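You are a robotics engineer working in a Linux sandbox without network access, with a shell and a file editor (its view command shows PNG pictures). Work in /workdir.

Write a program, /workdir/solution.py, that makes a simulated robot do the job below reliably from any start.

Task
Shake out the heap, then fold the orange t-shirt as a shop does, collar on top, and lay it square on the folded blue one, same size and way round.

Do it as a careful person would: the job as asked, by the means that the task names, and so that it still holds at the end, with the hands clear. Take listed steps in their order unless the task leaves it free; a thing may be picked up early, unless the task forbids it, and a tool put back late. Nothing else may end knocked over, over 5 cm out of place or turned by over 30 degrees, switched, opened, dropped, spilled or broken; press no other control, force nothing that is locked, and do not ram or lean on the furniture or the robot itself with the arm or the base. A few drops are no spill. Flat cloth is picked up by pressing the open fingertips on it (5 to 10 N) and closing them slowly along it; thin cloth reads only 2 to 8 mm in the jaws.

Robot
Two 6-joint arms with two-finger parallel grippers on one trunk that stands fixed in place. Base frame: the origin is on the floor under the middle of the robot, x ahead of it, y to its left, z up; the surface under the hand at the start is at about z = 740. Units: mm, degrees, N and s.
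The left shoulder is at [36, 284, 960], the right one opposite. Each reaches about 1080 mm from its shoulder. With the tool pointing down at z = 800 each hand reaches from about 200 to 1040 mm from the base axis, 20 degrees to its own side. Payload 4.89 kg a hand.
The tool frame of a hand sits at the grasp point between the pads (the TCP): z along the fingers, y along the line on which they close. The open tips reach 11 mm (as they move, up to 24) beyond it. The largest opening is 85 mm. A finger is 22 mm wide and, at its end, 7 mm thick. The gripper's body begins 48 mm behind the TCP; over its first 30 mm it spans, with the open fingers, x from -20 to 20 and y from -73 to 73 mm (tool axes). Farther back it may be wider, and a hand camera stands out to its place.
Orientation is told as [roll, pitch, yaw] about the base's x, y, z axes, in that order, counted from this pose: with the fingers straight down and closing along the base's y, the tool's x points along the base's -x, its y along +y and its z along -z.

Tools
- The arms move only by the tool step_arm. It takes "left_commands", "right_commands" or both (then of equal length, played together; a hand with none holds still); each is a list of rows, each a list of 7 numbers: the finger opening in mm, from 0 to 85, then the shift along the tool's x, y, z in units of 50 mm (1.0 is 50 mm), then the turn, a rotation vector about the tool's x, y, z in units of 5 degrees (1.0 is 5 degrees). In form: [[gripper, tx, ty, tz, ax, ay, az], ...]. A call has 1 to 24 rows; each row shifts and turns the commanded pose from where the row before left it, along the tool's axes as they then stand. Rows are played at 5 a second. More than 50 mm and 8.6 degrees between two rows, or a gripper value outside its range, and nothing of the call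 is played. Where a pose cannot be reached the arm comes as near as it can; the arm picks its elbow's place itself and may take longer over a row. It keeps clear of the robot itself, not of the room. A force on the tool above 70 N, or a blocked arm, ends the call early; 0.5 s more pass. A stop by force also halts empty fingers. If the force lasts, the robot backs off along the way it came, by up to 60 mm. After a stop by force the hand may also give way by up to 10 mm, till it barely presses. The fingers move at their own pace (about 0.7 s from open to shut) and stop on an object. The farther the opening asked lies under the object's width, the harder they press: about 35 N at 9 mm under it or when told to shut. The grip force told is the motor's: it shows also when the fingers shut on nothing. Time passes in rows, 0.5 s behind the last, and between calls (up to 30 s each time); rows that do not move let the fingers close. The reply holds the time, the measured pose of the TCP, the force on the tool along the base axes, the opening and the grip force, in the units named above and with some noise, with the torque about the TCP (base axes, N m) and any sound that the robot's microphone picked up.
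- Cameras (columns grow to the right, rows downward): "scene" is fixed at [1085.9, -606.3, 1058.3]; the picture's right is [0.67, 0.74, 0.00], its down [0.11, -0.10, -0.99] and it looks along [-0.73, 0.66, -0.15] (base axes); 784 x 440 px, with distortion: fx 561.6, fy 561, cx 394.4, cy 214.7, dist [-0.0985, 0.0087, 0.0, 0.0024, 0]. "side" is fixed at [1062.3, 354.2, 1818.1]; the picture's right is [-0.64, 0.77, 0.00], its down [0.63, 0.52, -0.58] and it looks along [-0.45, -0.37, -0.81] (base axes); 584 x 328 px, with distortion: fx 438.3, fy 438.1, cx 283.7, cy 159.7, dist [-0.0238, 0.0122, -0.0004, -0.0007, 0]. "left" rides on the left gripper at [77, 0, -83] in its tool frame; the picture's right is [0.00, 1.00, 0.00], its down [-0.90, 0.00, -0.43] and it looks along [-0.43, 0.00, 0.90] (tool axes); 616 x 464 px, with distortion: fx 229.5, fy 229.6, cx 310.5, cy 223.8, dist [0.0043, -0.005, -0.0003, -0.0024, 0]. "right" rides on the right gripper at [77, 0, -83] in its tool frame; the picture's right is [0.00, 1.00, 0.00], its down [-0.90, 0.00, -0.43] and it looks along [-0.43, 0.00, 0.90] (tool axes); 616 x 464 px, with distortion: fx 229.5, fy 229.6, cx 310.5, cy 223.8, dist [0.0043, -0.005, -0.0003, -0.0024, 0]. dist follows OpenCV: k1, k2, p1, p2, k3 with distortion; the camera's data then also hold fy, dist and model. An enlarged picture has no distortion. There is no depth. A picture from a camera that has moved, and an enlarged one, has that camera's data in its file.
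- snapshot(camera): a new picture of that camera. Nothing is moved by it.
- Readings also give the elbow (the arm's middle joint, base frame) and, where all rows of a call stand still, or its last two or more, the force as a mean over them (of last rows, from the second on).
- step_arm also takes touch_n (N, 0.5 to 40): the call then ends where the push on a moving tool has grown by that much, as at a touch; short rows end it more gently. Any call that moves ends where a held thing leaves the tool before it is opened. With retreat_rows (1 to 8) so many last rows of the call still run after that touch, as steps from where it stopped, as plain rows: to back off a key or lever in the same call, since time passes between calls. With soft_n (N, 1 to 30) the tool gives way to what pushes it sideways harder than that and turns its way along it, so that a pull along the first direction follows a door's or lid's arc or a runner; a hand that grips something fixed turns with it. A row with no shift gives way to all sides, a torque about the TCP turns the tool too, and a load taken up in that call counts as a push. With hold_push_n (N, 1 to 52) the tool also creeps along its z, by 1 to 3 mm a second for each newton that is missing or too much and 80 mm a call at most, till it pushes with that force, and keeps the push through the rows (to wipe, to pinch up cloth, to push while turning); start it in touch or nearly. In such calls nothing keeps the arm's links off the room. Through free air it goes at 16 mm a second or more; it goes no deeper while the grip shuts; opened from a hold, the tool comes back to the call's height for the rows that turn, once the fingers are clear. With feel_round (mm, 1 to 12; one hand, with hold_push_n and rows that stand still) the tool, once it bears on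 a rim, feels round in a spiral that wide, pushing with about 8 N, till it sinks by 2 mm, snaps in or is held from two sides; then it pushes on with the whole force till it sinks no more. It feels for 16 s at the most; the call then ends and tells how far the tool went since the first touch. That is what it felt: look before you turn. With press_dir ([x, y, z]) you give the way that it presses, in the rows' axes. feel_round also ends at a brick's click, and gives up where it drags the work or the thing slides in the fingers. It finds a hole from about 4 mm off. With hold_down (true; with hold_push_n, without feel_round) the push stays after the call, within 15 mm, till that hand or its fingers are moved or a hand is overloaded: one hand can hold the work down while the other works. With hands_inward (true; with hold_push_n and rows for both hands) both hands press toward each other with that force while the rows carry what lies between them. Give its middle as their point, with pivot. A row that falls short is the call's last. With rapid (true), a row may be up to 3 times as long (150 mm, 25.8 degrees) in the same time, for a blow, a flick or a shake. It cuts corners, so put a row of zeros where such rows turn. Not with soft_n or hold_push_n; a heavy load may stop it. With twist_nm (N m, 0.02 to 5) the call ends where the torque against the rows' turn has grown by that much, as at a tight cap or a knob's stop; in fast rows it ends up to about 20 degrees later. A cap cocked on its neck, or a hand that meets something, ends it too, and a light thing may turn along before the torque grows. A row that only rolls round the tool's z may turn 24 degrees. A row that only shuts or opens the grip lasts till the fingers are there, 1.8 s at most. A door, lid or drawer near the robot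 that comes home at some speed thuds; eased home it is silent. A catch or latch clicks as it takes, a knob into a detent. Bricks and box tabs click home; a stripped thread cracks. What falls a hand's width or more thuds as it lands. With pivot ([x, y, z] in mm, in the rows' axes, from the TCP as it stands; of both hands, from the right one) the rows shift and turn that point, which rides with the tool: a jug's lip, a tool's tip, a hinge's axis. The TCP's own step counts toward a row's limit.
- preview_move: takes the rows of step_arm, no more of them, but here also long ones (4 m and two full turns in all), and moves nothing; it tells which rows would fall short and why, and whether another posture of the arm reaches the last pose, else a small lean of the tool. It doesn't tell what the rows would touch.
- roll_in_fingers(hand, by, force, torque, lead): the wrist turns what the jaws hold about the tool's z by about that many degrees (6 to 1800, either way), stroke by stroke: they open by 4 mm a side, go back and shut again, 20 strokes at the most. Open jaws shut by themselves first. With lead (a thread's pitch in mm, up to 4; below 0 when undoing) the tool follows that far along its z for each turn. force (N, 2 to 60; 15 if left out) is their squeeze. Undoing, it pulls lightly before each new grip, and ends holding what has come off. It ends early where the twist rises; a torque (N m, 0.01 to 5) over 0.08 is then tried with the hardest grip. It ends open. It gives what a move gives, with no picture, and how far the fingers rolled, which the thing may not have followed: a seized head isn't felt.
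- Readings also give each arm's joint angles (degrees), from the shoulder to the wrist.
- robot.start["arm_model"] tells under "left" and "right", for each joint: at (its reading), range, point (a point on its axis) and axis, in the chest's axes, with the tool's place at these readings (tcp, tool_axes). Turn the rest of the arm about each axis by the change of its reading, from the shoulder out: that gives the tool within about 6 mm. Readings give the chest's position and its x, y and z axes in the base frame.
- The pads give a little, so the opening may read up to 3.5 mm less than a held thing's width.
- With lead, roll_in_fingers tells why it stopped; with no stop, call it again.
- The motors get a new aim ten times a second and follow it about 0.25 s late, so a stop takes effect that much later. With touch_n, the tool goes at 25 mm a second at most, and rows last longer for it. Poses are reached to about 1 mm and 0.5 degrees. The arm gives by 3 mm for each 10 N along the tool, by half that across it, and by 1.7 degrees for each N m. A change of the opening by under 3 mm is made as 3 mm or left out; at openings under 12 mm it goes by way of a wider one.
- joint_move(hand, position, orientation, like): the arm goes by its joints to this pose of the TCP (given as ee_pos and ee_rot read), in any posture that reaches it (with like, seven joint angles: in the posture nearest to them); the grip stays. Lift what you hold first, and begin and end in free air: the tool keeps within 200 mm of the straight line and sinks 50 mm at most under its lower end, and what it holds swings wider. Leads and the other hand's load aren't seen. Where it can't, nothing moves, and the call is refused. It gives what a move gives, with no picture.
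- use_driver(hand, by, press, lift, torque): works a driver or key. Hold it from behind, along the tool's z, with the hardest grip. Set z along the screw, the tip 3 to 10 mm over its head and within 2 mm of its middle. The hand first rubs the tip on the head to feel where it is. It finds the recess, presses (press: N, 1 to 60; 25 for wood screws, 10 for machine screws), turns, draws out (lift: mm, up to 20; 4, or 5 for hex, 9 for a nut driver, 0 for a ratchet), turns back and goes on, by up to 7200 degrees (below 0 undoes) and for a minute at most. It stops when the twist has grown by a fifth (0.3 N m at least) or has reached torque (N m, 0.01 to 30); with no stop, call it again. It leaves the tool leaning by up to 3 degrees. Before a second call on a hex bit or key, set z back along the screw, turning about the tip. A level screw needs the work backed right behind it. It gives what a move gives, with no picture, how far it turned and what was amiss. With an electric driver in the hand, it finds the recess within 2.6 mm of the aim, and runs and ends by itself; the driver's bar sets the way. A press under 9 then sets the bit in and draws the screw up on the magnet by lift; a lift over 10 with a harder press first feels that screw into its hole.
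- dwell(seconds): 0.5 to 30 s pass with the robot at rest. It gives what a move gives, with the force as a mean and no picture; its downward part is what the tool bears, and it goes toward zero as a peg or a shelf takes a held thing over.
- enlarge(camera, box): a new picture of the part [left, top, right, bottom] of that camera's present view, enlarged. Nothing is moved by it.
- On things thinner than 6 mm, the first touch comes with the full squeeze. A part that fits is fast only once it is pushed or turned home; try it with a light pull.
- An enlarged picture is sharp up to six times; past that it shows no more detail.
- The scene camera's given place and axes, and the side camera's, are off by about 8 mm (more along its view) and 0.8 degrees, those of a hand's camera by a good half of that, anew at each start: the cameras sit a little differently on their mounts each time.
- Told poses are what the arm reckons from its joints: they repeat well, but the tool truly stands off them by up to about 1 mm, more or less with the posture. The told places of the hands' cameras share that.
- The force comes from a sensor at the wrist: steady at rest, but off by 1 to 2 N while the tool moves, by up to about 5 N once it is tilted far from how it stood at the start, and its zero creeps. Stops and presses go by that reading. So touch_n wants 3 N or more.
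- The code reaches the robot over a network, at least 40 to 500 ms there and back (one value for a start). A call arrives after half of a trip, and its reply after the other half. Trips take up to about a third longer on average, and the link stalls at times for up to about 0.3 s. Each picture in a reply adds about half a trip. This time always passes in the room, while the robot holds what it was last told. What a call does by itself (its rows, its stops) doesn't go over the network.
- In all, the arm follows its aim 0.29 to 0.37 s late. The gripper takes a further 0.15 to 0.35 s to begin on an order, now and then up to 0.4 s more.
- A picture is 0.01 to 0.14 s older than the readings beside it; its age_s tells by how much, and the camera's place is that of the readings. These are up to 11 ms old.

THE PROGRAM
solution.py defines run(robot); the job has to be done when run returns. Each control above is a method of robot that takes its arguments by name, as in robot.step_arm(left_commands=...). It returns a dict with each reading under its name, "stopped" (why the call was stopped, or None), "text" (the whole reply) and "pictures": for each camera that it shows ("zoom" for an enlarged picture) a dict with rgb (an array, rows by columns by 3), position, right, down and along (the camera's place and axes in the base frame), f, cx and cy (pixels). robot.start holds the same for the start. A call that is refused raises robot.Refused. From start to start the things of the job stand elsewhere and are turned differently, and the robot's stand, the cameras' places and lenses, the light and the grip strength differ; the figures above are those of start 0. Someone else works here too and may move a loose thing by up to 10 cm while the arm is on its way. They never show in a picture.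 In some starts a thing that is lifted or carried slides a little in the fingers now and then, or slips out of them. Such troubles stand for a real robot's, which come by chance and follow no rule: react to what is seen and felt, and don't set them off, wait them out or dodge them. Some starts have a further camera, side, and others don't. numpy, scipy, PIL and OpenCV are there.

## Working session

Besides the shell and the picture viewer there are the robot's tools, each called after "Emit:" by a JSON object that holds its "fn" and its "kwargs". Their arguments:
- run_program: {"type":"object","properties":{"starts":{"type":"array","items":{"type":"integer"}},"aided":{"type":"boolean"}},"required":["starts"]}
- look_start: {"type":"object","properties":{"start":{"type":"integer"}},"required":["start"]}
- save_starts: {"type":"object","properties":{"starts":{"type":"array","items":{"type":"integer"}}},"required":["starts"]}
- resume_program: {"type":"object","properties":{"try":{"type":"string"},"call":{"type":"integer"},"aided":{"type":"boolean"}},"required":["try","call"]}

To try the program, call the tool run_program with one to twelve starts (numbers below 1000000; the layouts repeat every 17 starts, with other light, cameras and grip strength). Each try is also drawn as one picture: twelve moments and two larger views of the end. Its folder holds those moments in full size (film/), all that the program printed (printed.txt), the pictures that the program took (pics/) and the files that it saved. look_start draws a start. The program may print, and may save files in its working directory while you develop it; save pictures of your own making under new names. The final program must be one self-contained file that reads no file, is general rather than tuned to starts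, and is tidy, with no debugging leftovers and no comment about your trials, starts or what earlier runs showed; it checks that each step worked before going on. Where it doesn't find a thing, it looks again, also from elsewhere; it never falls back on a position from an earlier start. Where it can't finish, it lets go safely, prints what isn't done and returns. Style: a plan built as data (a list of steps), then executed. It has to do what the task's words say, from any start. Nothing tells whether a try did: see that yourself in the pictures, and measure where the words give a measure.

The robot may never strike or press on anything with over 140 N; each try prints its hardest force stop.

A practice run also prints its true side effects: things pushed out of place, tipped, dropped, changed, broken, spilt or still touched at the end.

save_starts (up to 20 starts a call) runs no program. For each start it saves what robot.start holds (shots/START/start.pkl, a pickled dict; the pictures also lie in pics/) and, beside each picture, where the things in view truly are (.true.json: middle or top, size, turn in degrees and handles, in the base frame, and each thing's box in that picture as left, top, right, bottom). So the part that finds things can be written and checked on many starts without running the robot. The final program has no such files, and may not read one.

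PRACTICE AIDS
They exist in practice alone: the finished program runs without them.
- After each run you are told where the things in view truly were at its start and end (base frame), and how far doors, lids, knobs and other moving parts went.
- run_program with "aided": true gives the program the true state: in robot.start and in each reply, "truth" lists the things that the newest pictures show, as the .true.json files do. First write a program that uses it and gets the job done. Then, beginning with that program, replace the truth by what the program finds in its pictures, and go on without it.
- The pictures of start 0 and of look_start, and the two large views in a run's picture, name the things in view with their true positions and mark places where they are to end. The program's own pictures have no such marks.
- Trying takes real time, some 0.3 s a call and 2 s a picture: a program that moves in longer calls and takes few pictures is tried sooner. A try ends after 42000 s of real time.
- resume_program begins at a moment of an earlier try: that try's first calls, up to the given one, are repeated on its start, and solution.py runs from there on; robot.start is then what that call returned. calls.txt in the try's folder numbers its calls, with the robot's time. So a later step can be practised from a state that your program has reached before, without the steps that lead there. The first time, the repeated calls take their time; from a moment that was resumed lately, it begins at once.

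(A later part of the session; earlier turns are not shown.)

```bash
cd /workdir && cat s/c_arms.py s/z_debug.py; grep -n "if can_lay_again" solution.py
```

```text
# ---------------------------------------------------------------- the arms

# A point on a hand's way; what is None stays as it was. The stride is the way made in one row.
Way = namedtuple("Way", "place R opening stride", defaults=(None, None, None, SLOW))
REST = {}
MOST_ROWS = 24


def both(way):
    return dict.fromkeys(SIDE, way)


def parked(hand):
    return Way(vec(420, 600 * SIDE[hand], 420), tool(0), OPEN, FAST)


def abreast(frame, z, half, opening=None, stride=SLOW, pitches=None):
    """The hands to both sides of a frame's origin, their jaws closing along its heading.

    Unless pitches are given, they stand as upright as the room between the arms allows."""
    def station(pitches):
        return {hand: Way(at(frame.point(0, side * half), z), tool(frame.heading - 90 * side, pitch), opening, stride)
                for (hand, side), pitch in zip(SIDE.items(), pitches)}

    def room_enough(ways):
        return min(gap({hand: within_reach(hand, way.place, way.R) for hand, way in ways.items()}), 42)

    return station(pitches) if pitches else max((station((p, p)) for p in range(0, 31, 6)), key=room_enough)


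def misreach(hand, way):
    """By how much the arm is too short or too long for a way point."""
    s = stretch(hand, way.place, way.R)
    return abs(np.clip(s, MOST_BENT, MOST_STRETCHED - 4) - s)


def close_abreast(frame, z, half, wished):
    """The pitches nearest to the wished ones with which two hands close together reach and keep clear."""
    def poses(pitches):
        return abreast(frame, z, half, pitches=pitches)

    def within(hand):
        misfit = {pitch: misreach(hand, poses((pitch, pitch))[hand]) for pitch in range(-20, MOST_PITCH + 1, 2)}
        return [pitch for pitch in misfit if misfit[pitch] == min(misfit.values())]

    options = sorted(itertools.product(*map(within, SIDE)), key=lambda pitches: length(vec(*pitches) - wished))
    return next((pitches for pitches in options if gap(poses(pitches)) > 38), max(options, key=sum))


def tip_setback(opening):
    """How far the open finger tips stand behind the place where they shut."""
    return 57.0 - math.sqrt(57.0 ** 2 - (opening / 2 - 6) ** 2)


class Arms:
    def __init__(self, robot):
        self.robot, self.reading, self.table = robot, robot.start, TABLE
        self.holding = set()
        self.aim = {hand: Way(*self.pose(hand), OPEN) for hand in SIDE}
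        self.wished = {hand: self.aim[hand].R for hand in SIDE}

    def pose(self, hand):
        turn = Rotation.from_euler("xyz", self.reading[hand + "_ee_rot"], degrees=True)
        R = turn.as_matrix() @ tool(0)
        return vec(*self.reading[hand + "_ee_pos"]) + TIPS * R[:, 2] - self.table * UP, R

    def take_bearings(self):
        self.aim = {hand: Way(*self.pose(hand), self.aim[hand].opening) for hand in SIDE}

    def place(self, hand):
        return self.aim[hand].place

    def rows(self, start, end):
        """One row of step_arm, from one way point to the next."""
        shift = end.place - TIPS * end.R[:, 2] - start.place + TIPS * start.R[:, 2]
        return [float(v) for v in (end.opening, *(shift @ start.R / 50), *(turn_between(start.R, end.R) / 5))]

    def leg(self, begin, start, end, stride, rapid):
        """The way points from start to end, so close together that each makes a row."""
        def between(hand, share):
            (p, R, _, _), (q, S, opening, _) = start[hand], end[hand]
            return Way(*within_reach(hand, p + share * (q - p), R @ turned(share * turn_between(R, S))), opening)

        def short(row):
            return length(row[1:4]) * 50 <= stride and length(row[4:]) * 5 <= (25 if rapid else 8.4)

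        fewest = max(length(end[hand].place - start[hand].place) for hand in SIDE) // stride
        for count in range(max(int(fewest), 1), 80):
            points = [{hand: between(hand, k / count) for hand in SIDE} for k in range(1, count + 1)]
            if all(short(self.rows(a[hand], b[hand])) for a, b in zip([begin] + points, points) for hand in SIDE):
                return points
        raise Spoilt("the arms have no smooth way there")

    def path(self, stations):
        """The way points through the stations (hand: Way), and the last station with its gaps filled."""
        rapid = any(way.stride > SLOW for station in stations for way in station.values())
        points, now = [self.aim], {hand: self.aim[hand]._replace(R=self.wished[hand]) for hand in SIDE}
        for station in stations:
            then = {hand: Way(*(old if new is None else new for old, new in zip(now[hand], station.get(hand, Way()))))
                    for hand in SIDE}
            stride = min((way.stride for way in station.values()), default=SLOW)
            points += self.leg(points[-1], now, then, stride, rapid)
            now = then
        return points, now, rapid

    def move(self, *stations, **options):
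        """Pass the stations in turn. True if a touch that was asked for ended the move."""
        points, last, rapid = self.path(stations)
        self.wished = {hand: last[hand].R for hand in SIDE}
        calls = [points[first:first + MOST_ROWS + 1] for first in range(0, len(points) - 1, MOST_ROWS)]
        return any(self.play(call, rapid=rapid, **options) for call in calls)

    def winding(self, goal):
        """A turn on the spot for each wrist whose short way round to the goal would pass the end of its range."""
        points, station = self.path([goal])[0], {}
        for hand in SIDE:
            steps = np.diff([twist(hand, *ways[hand][:2]) for ways in points])
            if abs(steps).max() > 180:
                station[hand] = Way(R=self.wished[hand] @ turned(np.clip(steps.sum(), -150, 150) * UP), stride=FAST)
        return [station] if station else []

    def travel(self, ways):
        """Rise and go through free air; a hand without a way parks. Where the arms would meet, one goes first."""
        goal = {hand: ways.get(hand) or parked(hand) for hand in SIDE}
        outset = [self.lift(170), *self.winding(goal)]
        routes = [[*outset, *first, goal, REST] for first in [[]] + [[{hand: goal[hand]}] for hand in SIDE]]
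        self.move(*max(routes, key=lambda route: np.minimum([gap(ways) - 45 for ways in self.path(route)[0]], 0).sum()))

    def play(self, points, **options):
        """One call of step_arm, with a check that the hands got there and still hold their cloth."""
        commands = {hand + "_commands": [self.rows(a[hand], b[hand]) for a, b in zip(points, points[1:])]
                    for hand in SIDE}
        self.reading = self.robot.step_arm(**commands, **options)
        self.aim, stopped = points[-1], self.reading["stopped"]
        lost = {hand for hand in self.holding if self.reading[hand + "_grip_width"] < EMPTY}
        off = max(length(self.pose(hand)[0] - self.place(hand)) for hand in SIDE)
        if stopped or off > 15:
            self.take_bearings()
            self.wished = {hand: self.aim[hand].R for hand in SIDE}
        if lost:
            self.holding -= lost
            raise Slipped("the cloth slipped out of the fingers")
        if stopped and "touch_n" in options:
            return True
        if stopped or off > 15:
            raise Spoilt(f"the arms did not get there ({stopped or 'out of reach'})")
        return False

    def lift(self, z):
        return {hand: Way(at(self.place(hand), max(self.place(hand)[2], z)), stride=FAST) for hand in SIDE}

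    def feel(self, hand, grip, opening, start):
        """Lower a hand until it touches, and tell the height of what it touched."""
        R, setback = tool(grip.yaw, grip.pitch), tip_setback(opening)
        self.move({hand: Way(at(grip.place, start), R, opening, FAST)})
        if not self.move({hand: Way(at(grip.place, -45), stride=6)}, touch_n=6):
            raise Missed("the fingers found nothing to touch")
        felt = self.pose(hand)[0][2] + setback - 11 * abs(R[2, 0])
        self.move({hand: Way(at(grip.place, felt + 45))})
        return felt

    def hover(self, grips, opening):
        self.travel({hand: Way(at(g.place, 150), tool(g.yaw, g.pitch), opening, FAST) for hand, g in grips.items()})
        self.take_bearings()

    def pinch(self, grips, opening, floor, least=EMPTY):
        """From over the grips, press the open finger tips on the cloth and shut them along the level floor."""
        def station(z, jaws, stride=SLOW):
            return {hand: Way(at(g.place, floor + z + 8 * abs(tool(g.yaw, g.pitch)[2, 0])), None, jaws, stride)
                    for hand, g in grips.items()}

        self.move(station(60, opening), station(11, opening, 25), station(-tip_setback(opening), opening),
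                  station(0, SHUT), REST)
        if any(self.reading[hand + "_grip_width"] < least for hand in grips):
            self.move(station(0, opening), station(60, opening))
            raise Missed("the fingers shut on too little cloth")
        self.holding = set(grips)

    def release(self, *stations):
        self.holding = set()
        self.move(*stations)


# ---------------------------------------------------------------- the hands' cameras

SURVEY_POSES = [((480, 230, 490), -75, 0), ((400, 300, 410), 50, 0), ((560, 220, 510), 0, -8)]
SURVEY_SHIFTS = [(0, -60, 0), (90, 110, 0), (60, -220, 0)]


def view_pose(hand, middle, height):
    """The pose in which a hand's camera has a place in the middle of its clear rows, as steeply as it can."""
    yaw = heading(middle - SHOULDER[hand][:2])
    for back in range(0, 600, 15):
        R = tool(yaw, math.degrees(math.atan2(back, height)) - 7.5)
        p = at(middle - back * along(yaw), height) - R @ LENS
        if stretch(hand, p, R) <= MOST_STRETCHED - 18:
            break
    return p, R


class Eyes:
    def __init__(self, robot, arms):
        self.robot, self.arms = robot, arms
        self.errors, self.shots, self.surveys = None, [], 0

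    def right(self, hand, picture):
        return corrected(picture, self.errors[hand], self.arms.table)

    def snapshot(self, hand):
        return dict(self.robot.snapshot(camera=hand)["pictures"][hand], clear_rows=CLEAR_ROWS)

    def glance(self, hand, middle, half, z):
        """What a hand's camera shows of a place from where it is."""
        return TopView(self.right(hand, self.snapshot(hand)), middle, half, z)

    def survey(self):
        """Take pictures of the whole table, each time from somewhere else."""
        shift, self.shots = SURVEY_SHIFTS[self.surveys % len(SURVEY_SHIFTS)], []
        self.surveys += 1
        for place, yaw, pitch in SURVEY_POSES:
            self.arms.travel({hand: Way(vec(1, side, 1) * place + shift, tool(side * yaw, pitch), OPEN, FAST)
                              for hand, side in SIDE.items()})
            self.shots += [(hand, self.snapshot(hand)) for hand in SIDE]
        if self.errors is None:
            self.errors = mount_errors([(hand, self.robot.start["pictures"][hand]) for hand in SIDE] + self.shots)

    def maps(self, z):
        return [TopView(self.right(*shot), vec(700, -50), 850, z, cell=5.0) for shot in self.shots]

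    def pictures(self, middle, height, count=1):
        """Enlarged pictures of a place, the last one from right above and any others from beside that."""
        hand = min(SIDE, key=lambda hand: abs(length(middle - SHOULDER[hand][:2]) - 520))
        p, R = view_pose(hand, middle, height)
        taken = []
        for beside in range(count - 1, -1, -1):
            self.arms.travel({hand: Way(p + beside * 0.2 * height * R[:, 1], R, OPEN, FAST)})
            zoom = self.robot.enlarge(camera=hand, box=[136, 0, 480, CLEAR_ROWS])["pictures"]["zoom"]
            taken.append(self.right(hand, zoom))
        return taken

    def find(self, colour, z):
        """Where the survey shows the largest patch of a colour on the table."""
        maps = self.maps(z)
        patch = largest(morph(mostly(maps, colour) & table_top(self.maps(0)), cv2.MORPH_OPEN, 2))
        if not patch.any():
            raise Missed(f"no {colour} shirt is in view")
        return maps[0].places[patch].mean(0)

    def outline(self, colour, middle, height, z, measure=False):
        """The outline of a colour near a place, drawn at level z or, with measure, at the level that it lies on."""
        for attempt in range(4):
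            pictures = self.pictures(middle, height, 1 + measure)
            view = TopView(pictures[-1], middle, 0.6 * height, z)
            try:
                outline = Outline(view, getattr(view, colour))
            except Missed:
                self.survey()
                middle = self.find(colour, z)
                continue
            if outline.whole or attempt == 3:
                break
            middle, height = outline.middle, min(height + 90, 700)
        else:
            raise Missed(f"no {colour} shirt is in view")
        if measure:
            coarse = TopView(pictures[-1], outline.middle, 130, z, cell=1.5)
            levels = coarse.heights(pictures[0], np.arange(-10.0, 130, 2))
            view = TopView(pictures[-1], middle, 0.6 * height, np.median(levels[getattr(coarse, colour)]))
            outline = Outline(view, getattr(view, colour))
        return outline

import pickle, time, traceback
_T0 = time.time(); _LOOKS = []; _GL = []
def note(*a):
    open('log.txt', 'a').write(' '.join(str(x) for x in a) + '\n')
def _truth(r, name='orange'):
    for t in r.get('truth') or []:
        if t['name'].startswith(name): return t
_play = Arms.play
def play(self, points, **o):
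    try:
        return _play(self, points, **o)
    finally:
        r = self.reading
        s = f"  {r['time_s']:.0f}s w{time.time()-_T0:.0f} n{len(points)-1} {(r.get('stopped') or '')[:70]}"
        for h in SIDE:
            s += f" |{h[0]} {self.pose(h)[0].round().astype(int).tolist()} {np.round(r[h+'_ee_rot']).astype(int).tolist()} F{np.round(r[h+'_wrist_force']).astype(int).tolist()} w{r[h+'_grip_width']}"
        note(s)
Arms.play = play
_outline = Eyes.outline
def outline(self, colour, *a, **k):
    o = _outline(self, colour, *a, **k)
    p = o.view.picture
    _LOOKS.append(dict(p, position=p['position'] + 740 * UP, colour=colour, z=o.view.z)); pickle.dump(_LOOKS, open('looks.pkl', 'wb'))
    b = o.collar_box(); t = _truth(self.arms.reading, 'orange' if colour == 'orange' else 'folded blue')
    note(f"LOOK {len(_LOOKS)-1} {colour} z {o.view.z:.1f} area {o.area:.0f} print {o.print_area:.0f} whole {o.whole} box {b.frame.origin.round(1)} {b.frame.heading:.1f} {b.long:.0f}x{b.wide:.0f}",
         t and {k: t[k] for k in ('centre', 'yaw', 'corners', 'own_corners', 'neck', 'lies_open', 'top_z') if k in t})
    return o
Eyes.outline = outline
_lies = Outline.lies_as_in
def lies_as_in(self, view):
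    before = self.view.value(self.mask, view.places)
    note('   glance', (morph(before, cv2.MORPH_ERODE, 10) & view.table).sum(), (~morph(before, cv2.MORPH_DILATE, 10) & view.orange).sum(), 'seen', view.seen.mean().round(2))
    return _lies(self, view)
Outline.lies_as_in = lies_as_in
def _wrap(step):
    def action(job, *a):
        note('STEP', step.name)
        try:
            step.action(job, *a)
        except Exception as e:
            note('  TROUBLE', type(e).__name__, e); raise
        if step.action is look_round:
            note('  table', job.arms.table, 'work', job.work.origin, job.work.heading, 'pile', job.pile.frame.origin, job.pile.frame.heading, job.pile[1:], job.pile_top)
            pickle.dump([(h, job.arms.robot.start['pictures'][h]) for h in SIDE] + job.eyes.shots, open('survey.pkl', 'wb'))
        if step.action is fold_side or step.action is spread:
            note('  extent', job.shirt().extent(job.axis).round(), [job.shirt().sides(job.axis, a).round().tolist() for a in (-25, -100, -200, -300, -360)])
    return step._replace(action=action)
PLAN = [_wrap(s) for s in PLAN]
MOST_SETBACKS = 1
1231:        if can_lay_again:
```

Emit:
{"fn": "run_program", "kwargs": {"starts": [10,1,7,15,16,3], "aided": true}}

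```text
start 10: the program ran to its end; ended at 224 s after 119 calls; force stops 0; side effects: none; picture: runs/025_start10/film.png
truly, at the start (base frame, mm): orange t-shirt middle [556.0, -78.0, 772.0], its own corners (two of the hem, then the upper outer ends) [[477.0, -65.0, 741.0], [550.0, -73.0, 741.0], [583.0, -185.0, 741.0], [518.0, 9.0, 741.0]], the middle of its top edge [633.0, -117.0, 745.0], 21% lying open; folded blue t-shirt middle [395.0, 245.0, 779.0], turned -89.0 degrees; folded white t-shirt middle [405.0, 249.0, 758.0], turned -91.0 degrees; wicker mat middle [400.0, 250.0, 744.0], turned -90.0 degrees; coffee mill crank middle [870.0, 496.0, 1023.0], turned to -0.0 degrees (shut 0.0, open 360.0)
truly, at the end (base frame, mm): orange t-shirt middle [403.0, 248.0, 802.0], its own corners (two of the hem, then the upper outer ends) [[495.0, 279.0, 795.0], [497.0, 221.0, 795.0], [427.0, 254.0, 810.0], [426.0, 272.0, 802.0]], the middle of its top edge [509.0, 247.0, 791.0], 29% lying open
truly, parts that move: coffee mill crank turns from 0 (shut) to 360 (open) degrees: -0 at the start, -0 to -0 on the way, -0 at the end; odds and ends drawer slides from 0 (shut) to 435 (open) mm: 0 at the start, 0 to 0 on the way, 0 at the end; grounds drawer slides from 0 (shut) to 85 (open) mm: 0 at the start, 0 to 0 on the way, 0 at the end
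spread the shirt: a point of the collar lies tucked under
square it up: the shirt lies untidy on the pile, 228 by 220 mm
Not done: shake out the heap, spread the shirt, lay it face down, fold in the far side, fold in the near side, fold up the hem, lay it on the pile, square it up

start 1: the program ran to its end; ended at 195 s after 104 calls; force stops 0; side effects: none; picture: runs/025_start1/film.png
truly, at the start (base frame, mm): orange t-shirt middle [781.0, 4.0, 772.0], its own corners (two of the hem, then the upper outer ends) [[717.0, 51.0, 741.0], [778.0, 11.0, 741.0], [756.0, -103.0, 741.0], [788.0, 99.0, 741.0]], the middle of its top edge [831.0, -67.0, 745.0], 21% lying open; folded blue t-shirt middle [830.0, 360.0, 779.0], turned -134.0 degrees; folded white t-shirt middle [840.0, 356.0, 758.0], turned -137.0 degrees; wicker mat middle [837.0, 360.0, 744.0], turned -135.0 degrees
truly, at the end (base frame, mm): orange t-shirt middle [830.0, 358.0, 803.0], its own corners (two of the hem, then the upper outer ends) [[940.0, 304.0, 790.0], [861.0, 268.0, 804.0], [867.0, 337.0, 814.0], [841.0, 289.0, 807.0]], the middle of its top edge [918.0, 305.0, 796.0], 28% lying open
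truly, parts that move: coffee mill crank turns from 0 (shut) to 360 (open) degrees: -0 at the start, -0 to -0 on the way, -0 at the end; odds and ends drawer slides from 0 (shut) to 435 (open) mm: 0 at the start, 0 to 0 on the way, 0 at the end
The shirt lies on the pile: 224 by 215 mm, its edges within 12 mm, its collar 21 mm from the middle.

start 7: the program ran to its end; ended at 258 s after 119 calls; force stops 0; side effects: none; picture: runs/025_start7/film.png
truly, at the start (base frame, mm): orange t-shirt middle [768.0, -96.0, 772.0], its own corners (two of the hem, then the upper outer ends) [[712.0, -41.0, 741.0], [766.0, -89.0, 741.0], [728.0, -199.0, 741.0], [788.0, -4.0, 741.0]], the middle of its top edge [808.0, -174.0, 745.0], 21% lying open; folded blue t-shirt middle [837.0, 290.0, 779.0], turned -133.0 degrees; folded white t-shirt middle [848.0, 287.0, 758.0], turned -135.0 degrees; wicker mat middle [844.0, 290.0, 744.0], turned -134.0 degrees
truly, at the end (base frame, mm): orange t-shirt middle [838.0, 292.0, 802.0], its own corners (two of the hem, then the upper outer ends) [[949.0, 264.0, 795.0], [898.0, 228.0, 807.0], [834.0, 255.0, 803.0], [850.0, 285.0, 801.0]], the middle of its top edge [911.0, 216.0, 798.0], 29% lying open
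truly, parts that move: coffee mill crank turns from 0 (shut) to 360 (open) degrees: -0 at the start, -0 to -0 on the way, -0 at the end; odds and ends drawer slides from 0 (shut) to 435 (open) mm: 0 at the start, 0 to 0 on the way, 0 at the end; grounds drawer slides from 0 (shut) to 85 (open) mm: 0 at the start, 0 to 0 on the way, 0 at the end
spread the shirt: a point of the collar lies tucked under
square it up: the shirt lies untidy on the pile, 225 by 218 mm
Not done: shake out the heap, spread the shirt, lay it face down, fold in the far side, fold in the near side, fold up the hem, lay it on the pile, square it up

start 15: the program ran to its end; ended at 226 s after 124 calls; force stops 0; side effects: none; picture: runs/025_start15/film.png
truly, at the start (base frame, mm): orange t-shirt middle [688.0, -353.0, 772.0], its own corners (two of the hem, then the upper outer ends) [[611.0, -372.0, 741.0], [681.0, -351.0, 741.0], [755.0, -441.0, 741.0], [620.0, -288.0, 741.0]], the middle of its top edge [775.0, -360.0, 745.0], 21% lying open; folded blue t-shirt middle [469.0, -59.0, 779.0], turned -93.0 degrees; folded white t-shirt middle [479.0, -59.0, 758.0], turned -95.0 degrees; wicker mat middle [474.0, -55.0, 744.0], turned -94.0 degrees
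truly, at the end (base frame, mm): orange t-shirt middle [485.0, -65.0, 802.0], its own corners (two of the hem, then the upper outer ends) [[572.0, -48.0, 812.0], [571.0, -97.0, 800.0], [503.0, -79.0, 802.0], [527.0, -83.0, 807.0]], the middle of its top edge [590.0, -69.0, 797.0], 29% lying open
truly, parts that move: coffee mill crank turns from 0 (shut) to 360 (open) degrees: -0 at the start, -0 to -0 on the way, -0 at the end; grounds drawer slides from 0 (shut) to 85 (open) mm: 0 at the start, 0 to 0 on the way, 0 at the end; odds and ends drawer slides from 0 (shut) to 435 (open) mm: 0 at the start, 0 to 0 on the way, 0 at the end
spread the shirt: a point of the collar lies tucked under
The shirt lies on the pile: 226 by 215 mm, its edges within 16 mm, its collar 4 mm from the middle.

start 16: the program ran to its end; ended at 188 s after 97 calls; force stops 0; side effects: none; picture: runs/025_start16/film.png
truly, at the start (base frame, mm): orange t-shirt middle [790.0, 21.0, 772.0], its own corners (two of the hem, then the upper outer ends) [[728.0, 70.0, 741.0], [787.0, 28.0, 741.0], [761.0, -86.0, 741.0], [800.0, 115.0, 741.0]], the middle of its top edge [837.0, -52.0, 745.0], 21% lying open; folded blue t-shirt middle [877.0, 389.0, 779.0], turned -134.0 degrees; folded white t-shirt middle [887.0, 385.0, 758.0], turned -136.0 degrees; wicker mat middle [884.0, 389.0, 744.0], turned -135.0 degrees
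truly, at the end (base frame, mm): orange t-shirt middle [872.0, 405.0, 805.0], its own corners (two of the hem, then the upper outer ends) [[956.0, 355.0, 800.0], [865.0, 315.0, 803.0], [871.0, 340.0, 805.0], [894.0, 366.0, 796.0]], the middle of its top edge [960.0, 334.0, 791.0], 29% lying open
truly, parts that move: odds and ends drawer slides from 0 (shut) to 435 (open) mm: 0 at the start, 0 to 0 on the way, 0 at the end; coffee mill crank turns from 0 (shut) to 360 (open) degrees: -0 at the start, -0 to -0 on the way, -0 at the end; grounds drawer slides from 0 (shut) to 85 (open) mm: 0 at the start, 0 to 0 on the way, 0 at the end
spread the shirt: the shirt does not lie flat
square it up: the hands cannot reach the cloth
Not done: shake out the heap, spread the shirt, lay it face down, fold in the far side, fold in the near side, fold up the hem, lay it on the pile, square it up

start 3: the program ran to its end; ended at 207 s after 104 calls; force stops 0; side effects: none; picture: runs/025_start3/film.png
truly, at the start (base frame, mm): orange t-shirt middle [626.0, -50.0, 772.0], its own corners (two of the hem, then the upper outer ends) [[547.0, -45.0, 741.0], [620.0, -46.0, 741.0], [663.0, -154.0, 741.0], [581.0, 33.0, 741.0]], the middle of its top edge [707.0, -83.0, 745.0], 20% lying open; folded blue t-shirt middle [474.0, 240.0, 779.0], turned -91.0 degrees; folded white t-shirt middle [484.0, 242.0, 758.0], turned -94.0 degrees; wicker mat middle [479.0, 244.0, 744.0], turned -92.0 degrees; coffee mill crank middle [970.0, 496.0, 1023.0], turned to -0.0 degrees (shut 0.0, open 360.0)
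truly, at the end (base frame, mm): orange t-shirt middle [482.0, 244.0, 803.0], its own corners (two of the hem, then the upper outer ends) [[567.0, 268.0, 798.0], [576.0, 212.0, 798.0], [515.0, 262.0, 811.0], [523.0, 228.0, 805.0]], the middle of its top edge [587.0, 248.0, 789.0], 27% lying open
truly, parts that move: coffee mill crank turns from 0 (shut) to 360 (open) degrees: -0 at the start, -0 to -0 on the way, -0 at the end; odds and ends drawer slides from 0 (shut) to 435 (open) mm: 0 at the start, 0 to 0 on the way, 0 at the end
The shirt lies on the pile: 223 by 210 mm, its edges within 21 mm, its collar 7 mm from the middle.
```

```bash
cd /workdir && for s in 10 1 7 15 16 3; do echo "== $s"; grep "^LOOK\|^STEP\|TROUBLE\|  table" runs/025_start$s/log.txt | tail -8 | cut -c1-130; done; cat w/looks.py; cat w/fin.py; cat w/fin2.py
```

```text
== 10
LOOK 8 orange z 12.0 area 37270 print 0 whole True box [ 472.8 -215.2] -135.9 224x180 {'centre': [480.0, -210.0, 754.0], 'corners'
STEP lay it on the pile
LOOK 9 blue z 42.0 area 35985 print 0 whole True box [392.  244.5] 2.6 219x179 {'centre': [395.0, 245.0, 779.0], 'yaw': -89.0}
STEP square it up
LOOK 10 orange z 63.5 area 40728 print 2679 whole True box [397.1 244.7] 2.5 232x192 {'centre': [391.0, 243.0, 805.0], 'corners': 
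LOOK 11 orange z 63.5 area 41426 print 2696 whole True box [400.7 243.3] 3.2 225x208 {'centre': [397.0, 244.0, 804.0], 'corners': 
LOOK 12 orange z 63.5 area 42652 print 2803 whole True box [407.2 246.9] 3.1 228x220 {'centre': [403.0, 248.0, 802.0], 'corners': 
  TROUBLE Spoilt the shirt lies untidy on the pile, 228 by 220 mm
== 1
STEP fold up the hem
LOOK 6 orange z 12.0 area 38001 print 0 whole True box [ 545.7 -116.6] -131.7 224x186 {'centre': [552.0, -109.0, 753.0], 'corners'
STEP lay it on the pile
LOOK 7 blue z 46.0 area 36441 print 0 whole True box [828.1 366.3] -43.1 219x181 {'centre': [830.0, 360.0, 779.0], 'yaw': -134.0}
STEP square it up
LOOK 8 orange z 67.5 area 39922 print 3250 whole True box [831.5 372.9] -43.8 234x191 {'centre': [824.0, 374.0, 804.0], 'corners':
LOOK 9 orange z 67.5 area 41199 print 3767 whole True box [835.7 363.8] -42.1 231x208 {'centre': [830.0, 360.0, 803.0], 'corners':
LOOK 10 orange z 67.5 area 41269 print 3507 whole True box [833.4 361.2] -43.2 224x215 {'centre': [830.0, 358.0, 803.0], 'corners'
== 7
LOOK 8 orange z 12.0 area 36534 print 0 whole True box [ 524.6 -150.9] -132.7 220x182 {'centre': [533.0, -143.0, 754.0], 'corners'
STEP lay it on the pile
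LOOK 9 blue z 46.0 area 35775 print 0 whole True box [836.  295.2] -41.6 217x179 {'centre': [837.0, 290.0, 779.0], 'yaw': -133.0}
STEP square it up
LOOK 10 orange z 67.5 area 39437 print 3890 whole True box [835.7 299.6] -42.5 230x192 {'centre': [827.0, 304.0, 805.0], 'corners'
LOOK 11 orange z 67.5 area 39766 print 3870 whole True box [839.9 291.5] -40.9 221x207 {'centre': [836.0, 293.0, 803.0], 'corners'
LOOK 12 orange z 67.5 area 39838 print 3982 whole True box [837.  286.6] -129.1 217x218 {'centre': [838.0, 292.0, 802.0], 'corners
  TROUBLE Spoilt the shirt lies untidy on the pile, 225 by 218 mm
== 15
STEP fold up the hem
LOOK 9 orange z 12.0 area 36806 print 0 whole True box [ 665.4 -397.2] -130.5 220x188 {'centre': [673.0, -391.0, 754.0], 'corners'
STEP lay it on the pile
LOOK 10 blue z 40.0 area 36608 print 0 whole True box [467.5 -57.9] -1.5 220x180 {'centre': [469.0, -59.0, 779.0], 'yaw': -93.0}
STEP square it up
LOOK 11 orange z 61.5 area 40113 print 4115 whole True box [468.7 -55.8] -1.1 229x195 {'centre': [459.0, -58.0, 805.0], 'corners':
LOOK 12 orange z 61.5 area 40967 print 3966 whole True box [490.9 -59.9] -2.2 225x206 {'centre': [487.0, -61.0, 803.0], 'corners':
LOOK 13 orange z 61.5 area 41247 print 4020 whole True box [491.4 -62.5] -2.7 226x215 {'centre': [485.0, -65.0, 802.0], 'corners':
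== 16
LOOK 7 orange z 3.0 area 72302 print 0 whole True box [651.9  17.2] -132.4 435x187 {'centre': [644.0, 10.0, 749.0], 'corners': [[7
STEP fold up the hem
LOOK 8 orange z 12.0 area 39678 print 0 whole True box [586.6 -59.2] -133.2 223x198 {'centre': [595.0, -52.0, 754.0], 'corners': [
STEP lay it on the pile
LOOK 9 blue z 42.0 area 36120 print 0 whole True box [874.4 391.8] -42.9 218x181 {'centre': [877.0, 389.0, 779.0], 'yaw': -134.0}
STEP square it up
LOOK 10 orange z 63.5 area 40517 print 4285 whole True box [874.6 400. ] -41.6 230x202 {'centre': [872.0, 405.0, 805.0], 'corners'
  TROUBLE Spoilt the hands cannot reach the cloth
== 3
STEP fold up the hem
LOOK 6 orange z 12.0 area 36434 print 0 whole True box [ 536.9 -220.4] -127.0 223x177 {'centre': [545.0, -214.0, 755.0], 'corners'
STEP lay it on the pile
LOOK 7 blue z 46.0 area 35506 print 0 whole True box [472.2 240.8] 0.2 216x178 {'centre': [474.0, 240.0, 779.0], 'yaw': -91.0}
STEP square it up
LOOK 8 orange z 67.5 area 37442 print 2970 whole True box [474.9 243.4] 3.3 233x184 {'centre': [464.0, 241.0, 807.0], 'corners': [
LOOK 9 orange z 67.5 area 38883 print 2670 whole True box [484.3 240.6] 0.2 224x196 {'centre': [478.0, 240.0, 804.0], 'corners': [
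LOOK 10 orange z 67.5 area 39792 print 3492 whole True box [484.2 245.7] 3.0 223x210 {'centre': [482.0, 244.0, 803.0], 'corners': 
import sys,glob,pickle
exec(open('/workdir/s/a_base.py').read()); exec(open('/workdir/s/b_vision.py').read())
# usage: looks.py run size first last span [starts..]: one row per start; span 0 = fit
run=sys.argv[1]; N=int(sys.argv[2]); a,z=int(sys.argv[3]),int(sys.argv[4]); span=float(sys.argv[5]); only=sys.argv[6:]
rows=[]
for d in sorted(glob.glob(f'/workdir/runs/{run}_*'),key=lambda d:int(d.split('start')[-1])):
    s=d.split('start')[-1]
    if only and s not in only: continue
    ims=[]
    L=[(i,p) for i,p in enumerate(pickle.load(open(d+'/looks.pkl','rb'))) if p.get('colour')!='blue']
    for i,p in L[a:z or None]:
        zz=740+p.get('z',10)
        v=TopView(p,vec(700,-100),800,zz,5.); m=largest(morph(v.orange,cv2.MORPH_OPEN,1))
        if not m.any(): m=v.seen
        q=v.places[m]; c=(q.min(0)+q.max(0))/2; sp=span or max(np.ptp(q,axis=0).max()*1.15,330)
        v=TopView(p,c,sp/2,zz,sp/N/1.5); rgb=v.redrawn(p,zz)[0].astype('u1')
        im=cv2.resize(np.ascontiguousarray(rgb.transpose(1,0,2)[::-1,::-1]),(N,N),interpolation=cv2.INTER_AREA)
        cv2.putText(im,f'{s}:{i}',(2,14),0,.5,(255,255,0),1); ims.append(im)
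    if ims: rows.append(ims)
W=max(1,1600//N); rows=[r[i:i+W] for r in rows for i in range(0,len(r),W)]
n=max(map(len,rows)); rows=[r+[np.zeros((N,N,3),'u1')]*(n-len(r)) for r in rows]
img=np.hstack([np.vstack(r) for r in rows]) if n<len(rows) and len(rows)*N<=1900 and n<4 else np.vstack([np.hstack(r) for r in rows])
cv2.imwrite('/workdir/w/o.jpg',img[:,:,::-1],[1,90])
# fin.py RUN [starts]: the package before the transfer and on the pile, in the pile's frame, with true boxes
import sys,glob,pickle,re,ast
exec(open('/workdir/s/a_base.py').read()); exec(open('/workdir/s/b_vision.py').read())
run=sys.argv[1]; only=sys.argv[2:]; cols=[]; N=264; S=330
def draw(p,F,z,boxes,txt):
    g=np.linspace(S/2,-S/2,N*2); A,B=np.meshgrid(g,g,indexing='ij'); xy=F.origin+A[...,None]*F.ahead+B[...,None]*F.left
    u,v=pixels(p,np.dstack([xy,np.full(A.shape,740+z)])); im=cv2.resize(cv2.remap(p['rgb'],u,v,cv2.INTER_LINEAR),(N,N),interpolation=cv2.INTER_AREA)
    for c,col in boxes: cv2.polylines(im,[((S/2-F.local(c))[:,::-1]*N/S*8).astype('i4')],True,col,1,cv2.LINE_AA,3)
    cv2.putText(im,txt,(2,14),0,.5,(255,255,0),1); return im
for d in sorted(glob.glob(f'/workdir/runs/{run}_*'),key=lambda d:int(d.split('start')[-1])):
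    s=d.split('start')[-1]
    if only and s not in only: continue
    L=pickle.load(open(d+'/looks.pkl','rb')); step=None; rec={}; blue=None
    for l in open(d+'/log.txt'):
        if l.startswith('STEP'): step=l[5:].strip()
        if l.startswith('LOOK'):
            m=re.match(r'LOOK (\d+) (\w+) z (\S+).*box \[\s*(\S+)\s+(\S+)\s*\] (\S+) (\d+)x(\d+) (.*)',l); t=ast.literal_eval(m[9]) if m[9][0]=='{' else None
            e=(int(m[1]),Frame((float(m[4]),float(m[5])),float(m[6])),t,f'{m[7]}x{m[8]}')
            if m[2]=='blue': blue=e
            elif 'square it up' not in rec or step=='square it up' and 'back' not in rec: rec[step]=e; rec['pile']=blue
            else: rec['back']=1
    if 'square it up' not in rec: continue
    b=rec['pile']; P=Frame(b[2]['centre'],b[2]['yaw']+90) if b[2] else b[1]
    nom=np.array([P.point(a*114.5,c*94.5) for a,c in((1,1),(1,-1),(-1,-1),(-1,1))]); col=[]
    for k,z in (('fold in the near side',8),('fold up the hem',15),('square it up',66)):
        if k not in rec: continue
        i,F,t,sz=rec[k]; bx=[]; msg=f'{s} {k[-8:]} seen {sz}'
        if k=='square it up': F=P; bx=[(nom,(0,255,255))]
        if t:
            c=np.array(t['corners'])[:,:2]; bx.append((c,(255,255,255))); q=F.local(c); e=np.linalg.norm(c-np.roll(c,1,0),axis=1)
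            msg+=f" true {max(e):.0f}x{min(e):.0f} top {t['top_z']-740:.0f}"
            if k=='square it up': msg+=f" corners {q.round().astype(int).tolist()} own {F.local(np.array(t['own_corners'])[:,:2]).round().astype(int).tolist()} neck {F.local(np.array(t['neck'][:2])).round()}"
        print(msg)
        if k!='fold in the near side': col.append(draw(L[i],F,z,bx,s))
    cols.append(np.vstack(col))
cv2.imwrite('/workdir/w/o.jpg',np.hstack(cols)[:,:,::-1],[1,92])
# fin2.py RUN [starts]: last look of unaided tries against the true pile (from shots/)
import sys,glob,pickle,json,os
exec(open('/workdir/s/a_base.py').read()); exec(open('/workdir/s/b_vision.py').read())
def load(f):
    p=json.load(open(f)); p['rgb']=cv2.imread(f[:-4]+'png')[:,:,::-1].copy(); return p
def pile(s):
    if s%17==5: return Frame((911,292),-44)
    for k in [k for k in os.listdir('/workdir/shots') if int(k)%17==s%17]:
        for f in glob.glob(f'/workdir/shots/{k}/pics/*.true.json'):
            for t in json.load(open(f))['things']:
                if t['name'].startswith('folded blue'): return Frame(t['centre'],t['yaw']+90)
def draw(p,F,z,S,N,txt,box=None):
    g=np.linspace(S/2,-S/2,N*2); A,B=np.meshgrid(g,g,indexing='ij'); xy=F.origin+A[...,None]*F.ahead+B[...,None]*F.left
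    u,v=pixels(p,np.dstack([xy,np.full(A.shape,740+z)])); im=cv2.resize(cv2.remap(p['rgb'],u,v,cv2.INTER_LINEAR),(N,N),interpolation=cv2.INTER_AREA)
    if box: cv2.rectangle(im,tuple(int((S/2-x)*N/S) for x in (94.5,114.5)),tuple(int((S/2+x)*N/S) for x in (94.5,114.5)),(0,255,255),1)
    cv2.putText(im,txt,(2,14),0,.5,(255,255,0),1); return im
if __name__=='__main__':
  cols=[]
  for d in sorted(glob.glob(f'/workdir/runs/{sys.argv[1]}_*')):
    s=int(d.split('start')[-1])
    if sys.argv[2:] and str(s) not in sys.argv[2:]: continue
    Z=sorted((f for f in glob.glob(d+'/pics/*zoom.json')),key=lambda f:int(os.path.basename(f).split('_')[0]))
    p=load(Z[-1]); P=pile(s); src='true'; j=-2
    while TopView(load(Z[j]),P.origin,130,784,2.).blue.sum()<6000: j-=1
    b=load(Z[j])
    mid=vec(*b['position'][:2])+vec(*b['along'][:2])*(b['position'][2]-790)/-b['along'][2]
    v=TopView(b,mid,330,784); Bb=Outline(v,v.blue).collar_box()
    if P is None: P=Bb.frame; src='seen'
    v=TopView(p,P.origin,260,806); o=Outline(v,v.orange); Pc=Bb.frame; B=o.box(Pc.heading); F=B.frame; q=Pc.local(v.places[o.mask])
    S=np.array([o.sides(F,a,2) for a in np.arange(-.4,.41,.02)*B.long]); n=Pc.local(o.neck(F.moved(angle=180)))
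    print(s,f'{B.long:.0f}x{B.wide:.0f} turn {wrap(F.heading-Pc.heading):.1f} fill {o.area/B.long/B.wide:.2f} bulge R/L',(B.wide/2-abs(np.median(S,0))).round(),'edges a',(vec(q[:,0].min(),q[:,0].max())-(-114.5,114.5)).round(),'b',(vec(q[:,1].min(),q[:,1].max())-(-94.5,94.5)).round(),'collar b',round(n[1]),'| pile seen vs',src,P.local(Pc.origin).round(),round(wrap(Pc.heading-P.heading)))
    k=load(Z[j-2]); v=TopView(k,vec(650,-150),500,752,2.); K=Outline(v,v.orange).box(225).frame
    cols.append(np.vstack([draw(k,K,14,310,266,str(s)),draw(p,Pc,66,310,266,str(s),1)]))
  cv2.imwrite('/workdir/w/o.jpg',np.hstack(cols)[:,:,::-1],[1,92])
```

```bash
cd /workdir && python w/looks.py 025 260 -4 0 320 && echo ok
```

```text
ok
```

View /workdir/w/o.jpg

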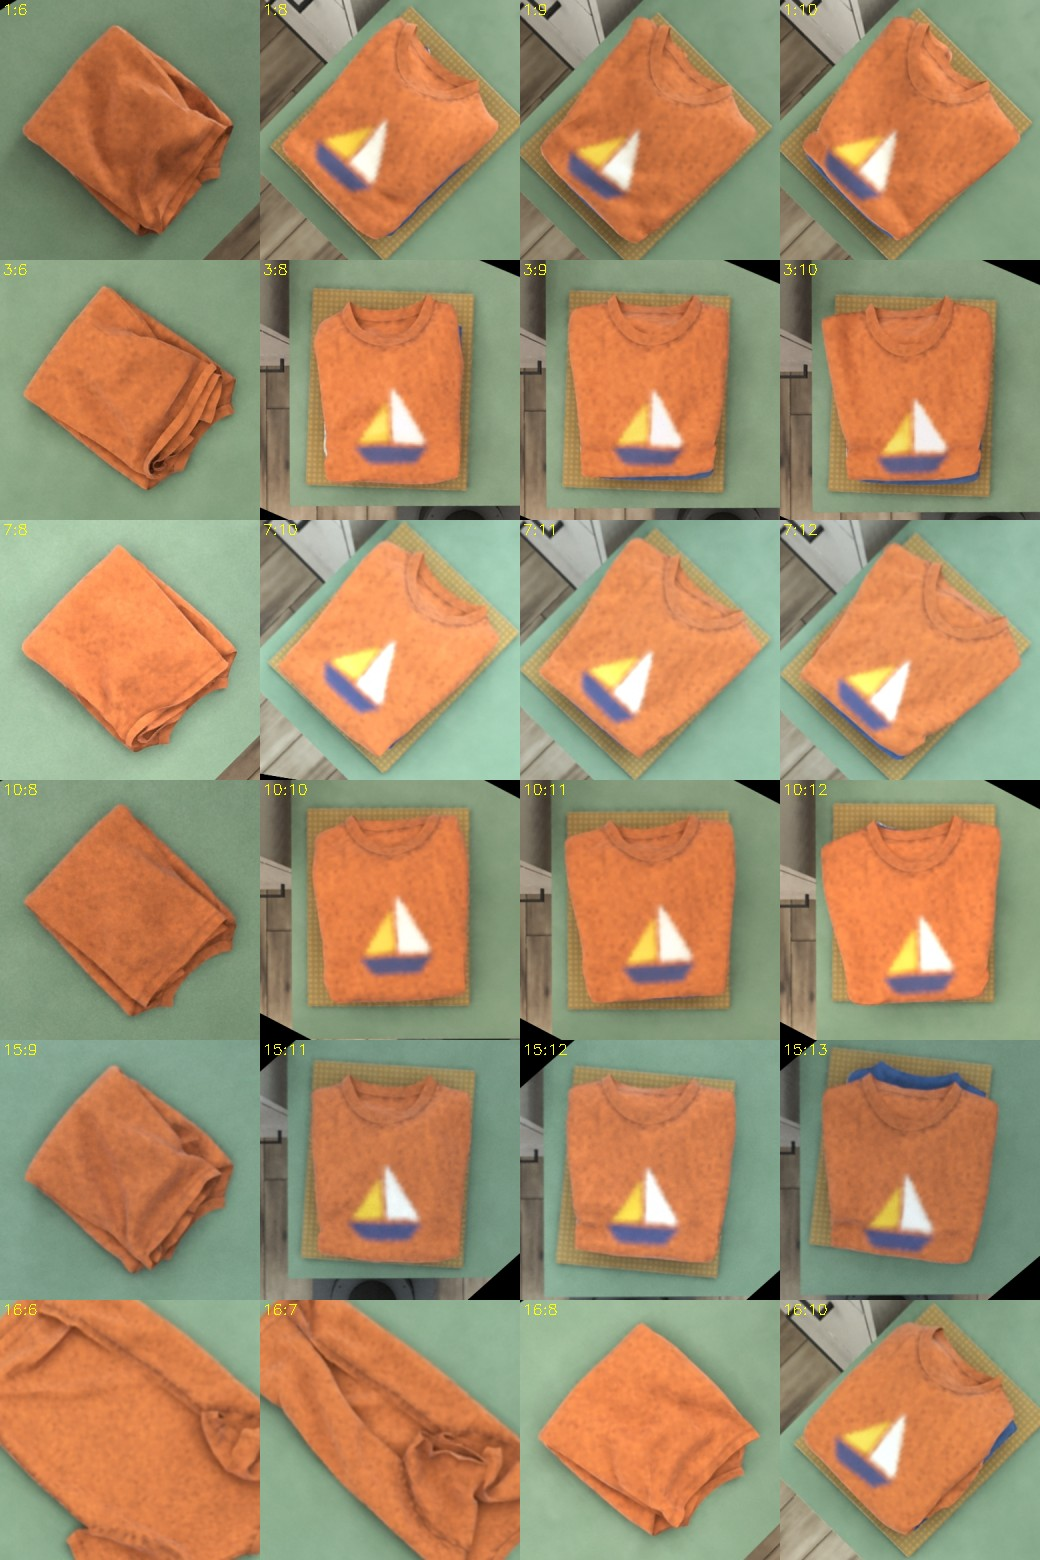

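```bash
cd /workdir && awk '/STEP lay it on the pile/{f=1} f' runs/025_start15/log.txt | cut -c1-230; python w/fin.py 025
```

```text
STEP lay it on the pile
  165s w1888 n6  |l [419, 601, 417] [0, 0, 0] F[0, 1, 0] w85.2 |r [457, 51, 324] [0, 8, 42] F[0, 0, 0] w85.2
  167s w1892 n3  |l [419, 601, 417] [0, 0, 0] F[0, 1, 1] w85.2 |r [516, -15, 324] [0, 8, 42] F[0, 1, 1] w85.2
LOOK 10 blue z 40.0 area 36608 print 0 whole True box [467.5 -57.9] -1.5 220x180 {'centre': [469.0, -59.0, 779.0], 'yaw': -93.0}
  170s w1900 n9  |l [681, -283, 150] [0, -9, -40] F[0, 1, 1] w50.4 |r [777, -365, 151] [0, -16, 139] F[0, 0, 0] w50.4
   glance 0 0 seen 1.0
   glance 0 0 seen 1.0
  173s w1949 n7  |l [681, -283, 8] [0, -6, -40] F[0, -1, 7] w6.4 |r [777, -365, 9] [0, -16, 139] F[-1, -1, 10] w7.2
  178s w2065 n17  |l [600, 1, 255] [0, -6, -91] F[0, 1, 0] w5.6 |r [597, -123, 255] [0, -16, 88] F[0, 0, -1] w6.4
  181s w2147 n10  |l [381, 6, 63] [21, -6, -94] F[3, 1, 5] w6.0 |r [378, -118, 62] [-21, -15, 94] F[3, 1, 1] w6.8
  185s w2211 n5  |l [336, 9, 145] [20, -6, -94] F[0, 0, 0] w35.6 |r [333, -116, 146] [-20, -15, 94] F[2, 0, -1] w35.6
STEP square it up
  188s w2217 n7  |l [421, 600, 419] [0, 0, 0] F[0, 1, 0] w85.2 |r [515, -16, 333] [0, 8, 42] F[0, 0, 0] w85.2
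LOOK 11 orange z 61.5 area 40113 print 4115 whole True box [468.7 -55.8] -1.1 229x195 {'centre': [459.0, -58.0, 805.0], 'corners': [[370.0, 30.0, 811.0], [362.0, -139.0, 808.0], [564.0, -154.0, 797.0], [564.0, 40.0, 796.0]], 'own_
  190s w2225 n7  |l [368, 9, 149] [0, -6, -91] F[0, 1, 0] w50.4 |r [368, -117, 150] [0, -16, 89] F[1, 0, -1] w50.0
   glance 0 0 seen 1.0
   glance 0 0 seen 1.0
  193s w2301 n6  |l [369, 9, 50] [0, -6, -91] F[-1, 1, 3] w6.4 |r [367, -116, 55] [0, -16, 89] F[-1, 0, 13] w6.0
  196s w2369 n10  |l [600, 2, 257] [0, -6, -91] F[0, 0, 0] w6.4 |r [596, -124, 255] [0, -16, 89] F[0, 0, -1] w6.0
  199s w2466 n10  |l [405, 7, 61] [20, -6, -97] F[0, 0, 1] w6.0 |r [394, -118, 60] [-21, -15, 91] F[3, 1, -1] w6.0
  201s w2511 n5  |l [360, 11, 146] [20, -6, -97] F[0, 1, 0] w36.0 |r [349, -114, 144] [-21, -15, 91] F[2, -1, -2] w36.0
  204s w2521 n7  |l [418, 602, 419] [0, 0, 0] F[0, 1, 0] w85.2 |r [514, -17, 333] [0, 8, 42] F[0, 0, 0] w85.2
LOOK 12 orange z 61.5 area 40967 print 3966 whole True box [490.9 -59.9] -2.2 225x206 {'centre': [487.0, -61.0, 803.0], 'corners': [[377.0, -135.0, 804.0], [585.0, -162.0, 806.0], [590.0, 36.0, 801.0], [396.0, 30.0, 808.0]], 'own_
  207s w2532 n7  |l [394, 8, 150] [0, -6, -92] F[0, 1, 1] w50.0 |r [389, -119, 150] [0, -16, 88] F[1, 0, 0] w50.0
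   glance 0 0 seen 1.0
   glance 0 0 seen 1.0
  211s w2676 n6  |l [393, 5, 49] [0, -6, -92] F[0, 1, 1] w6.0 |r [390, -120, 54] [0, -16, 88] F[-1, -2, 12] w5.2
  214s w2774 n9  |l [620, -11, 256] [0, -6, -95] F[-1, 0, 0] w6.0 |r [610, -135, 255] [0, -16, 85] F[1, 0, -1] w5.2
  218s w2878 n10  |l [406, 5, 61] [20, -6, -97] F[0, 1, 1] w5.6 |r [394, -118, 61] [-20, -15, 91] F[2, 0, -1] w5.2
  221s w2929 n5  |l [362, 10, 146] [20, -6, -97] F[0, 0, 0] w35.6 |r [352, -115, 145] [-20, -15, 91] F[2, 1, -1] w36.0
  224s w2935 n7  |l [421, 600, 416] [0, 0, 0] F[0, 1, 1] w85.2 |r [534, -21, 333] [0, 8, 40] F[0, 0, 0] w85.2
LOOK 13 orange z 61.5 area 41247 print 4020 whole True box [491.4 -62.5] -2.7 226x215 {'centre': [485.0, -65.0, 802.0], 'corners': [[377.0, -136.0, 804.0], [569.0, -177.0, 800.0], [585.0, 38.0, 803.0], [397.0, 32.0, 798.0]], 'own_
  226s w2948 n7  |l [421, 601, 416] [-1, 0, 0] F[0, 1, 0] w85.2 |r [421, -598, 421] [1, 0, 0] F[1, 0, 0] w85.2
1 ear side seen 452x189 true 410x150 top 33
1  the hem seen 224x186 true 192x162 top 44
1 re it up seen 224x215 true 211x162 top 84 corners [[-95, 82], [-103, -80], [90, -105], [91, 106]] own [[118, 36], [86, -45], [43, 9], [57, -43]] neck [102.  22.]
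3 ear side seen 438x182 true 413x143 top 40
3  the hem seen 223x177 true 198x166 top 51
3 re it up seen 223x210 true 200x157 top 88 corners [[-97, 79], [-87, -78], [110, -85], [91, 114]] own [[92, 30], [102, -26], [41, 23], [49, -11]] neck [113.  10.]
7 ear side seen 441x184 true 419x139 top 43
7  the hem seen 220x182 true 196x164 top 40
7 re it up seen 217x218 true 224x160 top 84 corners [[-109, 79], [-93, -80], [92, -111], [84, 112]] own [[100, 57], [87, -4], [22, -28], [13, 5]] neck [105.  -4.]
10 ear side seen 439x183 true 415x148 top 40
10  the hem seen 224x180 true 201x168 top 42
10 re it up seen 228x220 true 221x160 top 86 corners [[-97, 79], [-94, -81], [107, -104], [92, 116]] own [[101, 32], [102, -26], [32, 8], [31, 26]] neck [114.   0.]
15 ear side seen 441x191 true 414x135 top 41
15  the hem seen 220x188 true 193x171 top 45
15 re it up seen 226x215 true 216x169 top 86 corners [[-88, -82], [106, -113], [111, 103], [-77, 87]] own [[102, 16], [104, -33], [35, -18], [59, -21]] neck [121.  -4.]
16 ear side seen 435x187 true 409x142 top 36
16  the hem seen 223x198 true 198x175 top 44
16 re it up seen 230x202 true 200x176 top 89 corners [[-107, 95], [-110, -82], [90, -73], [87, 103]] own [[80, 30], [43, -62], [30, -39], [28, -5]] neck [98. 18.]
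```

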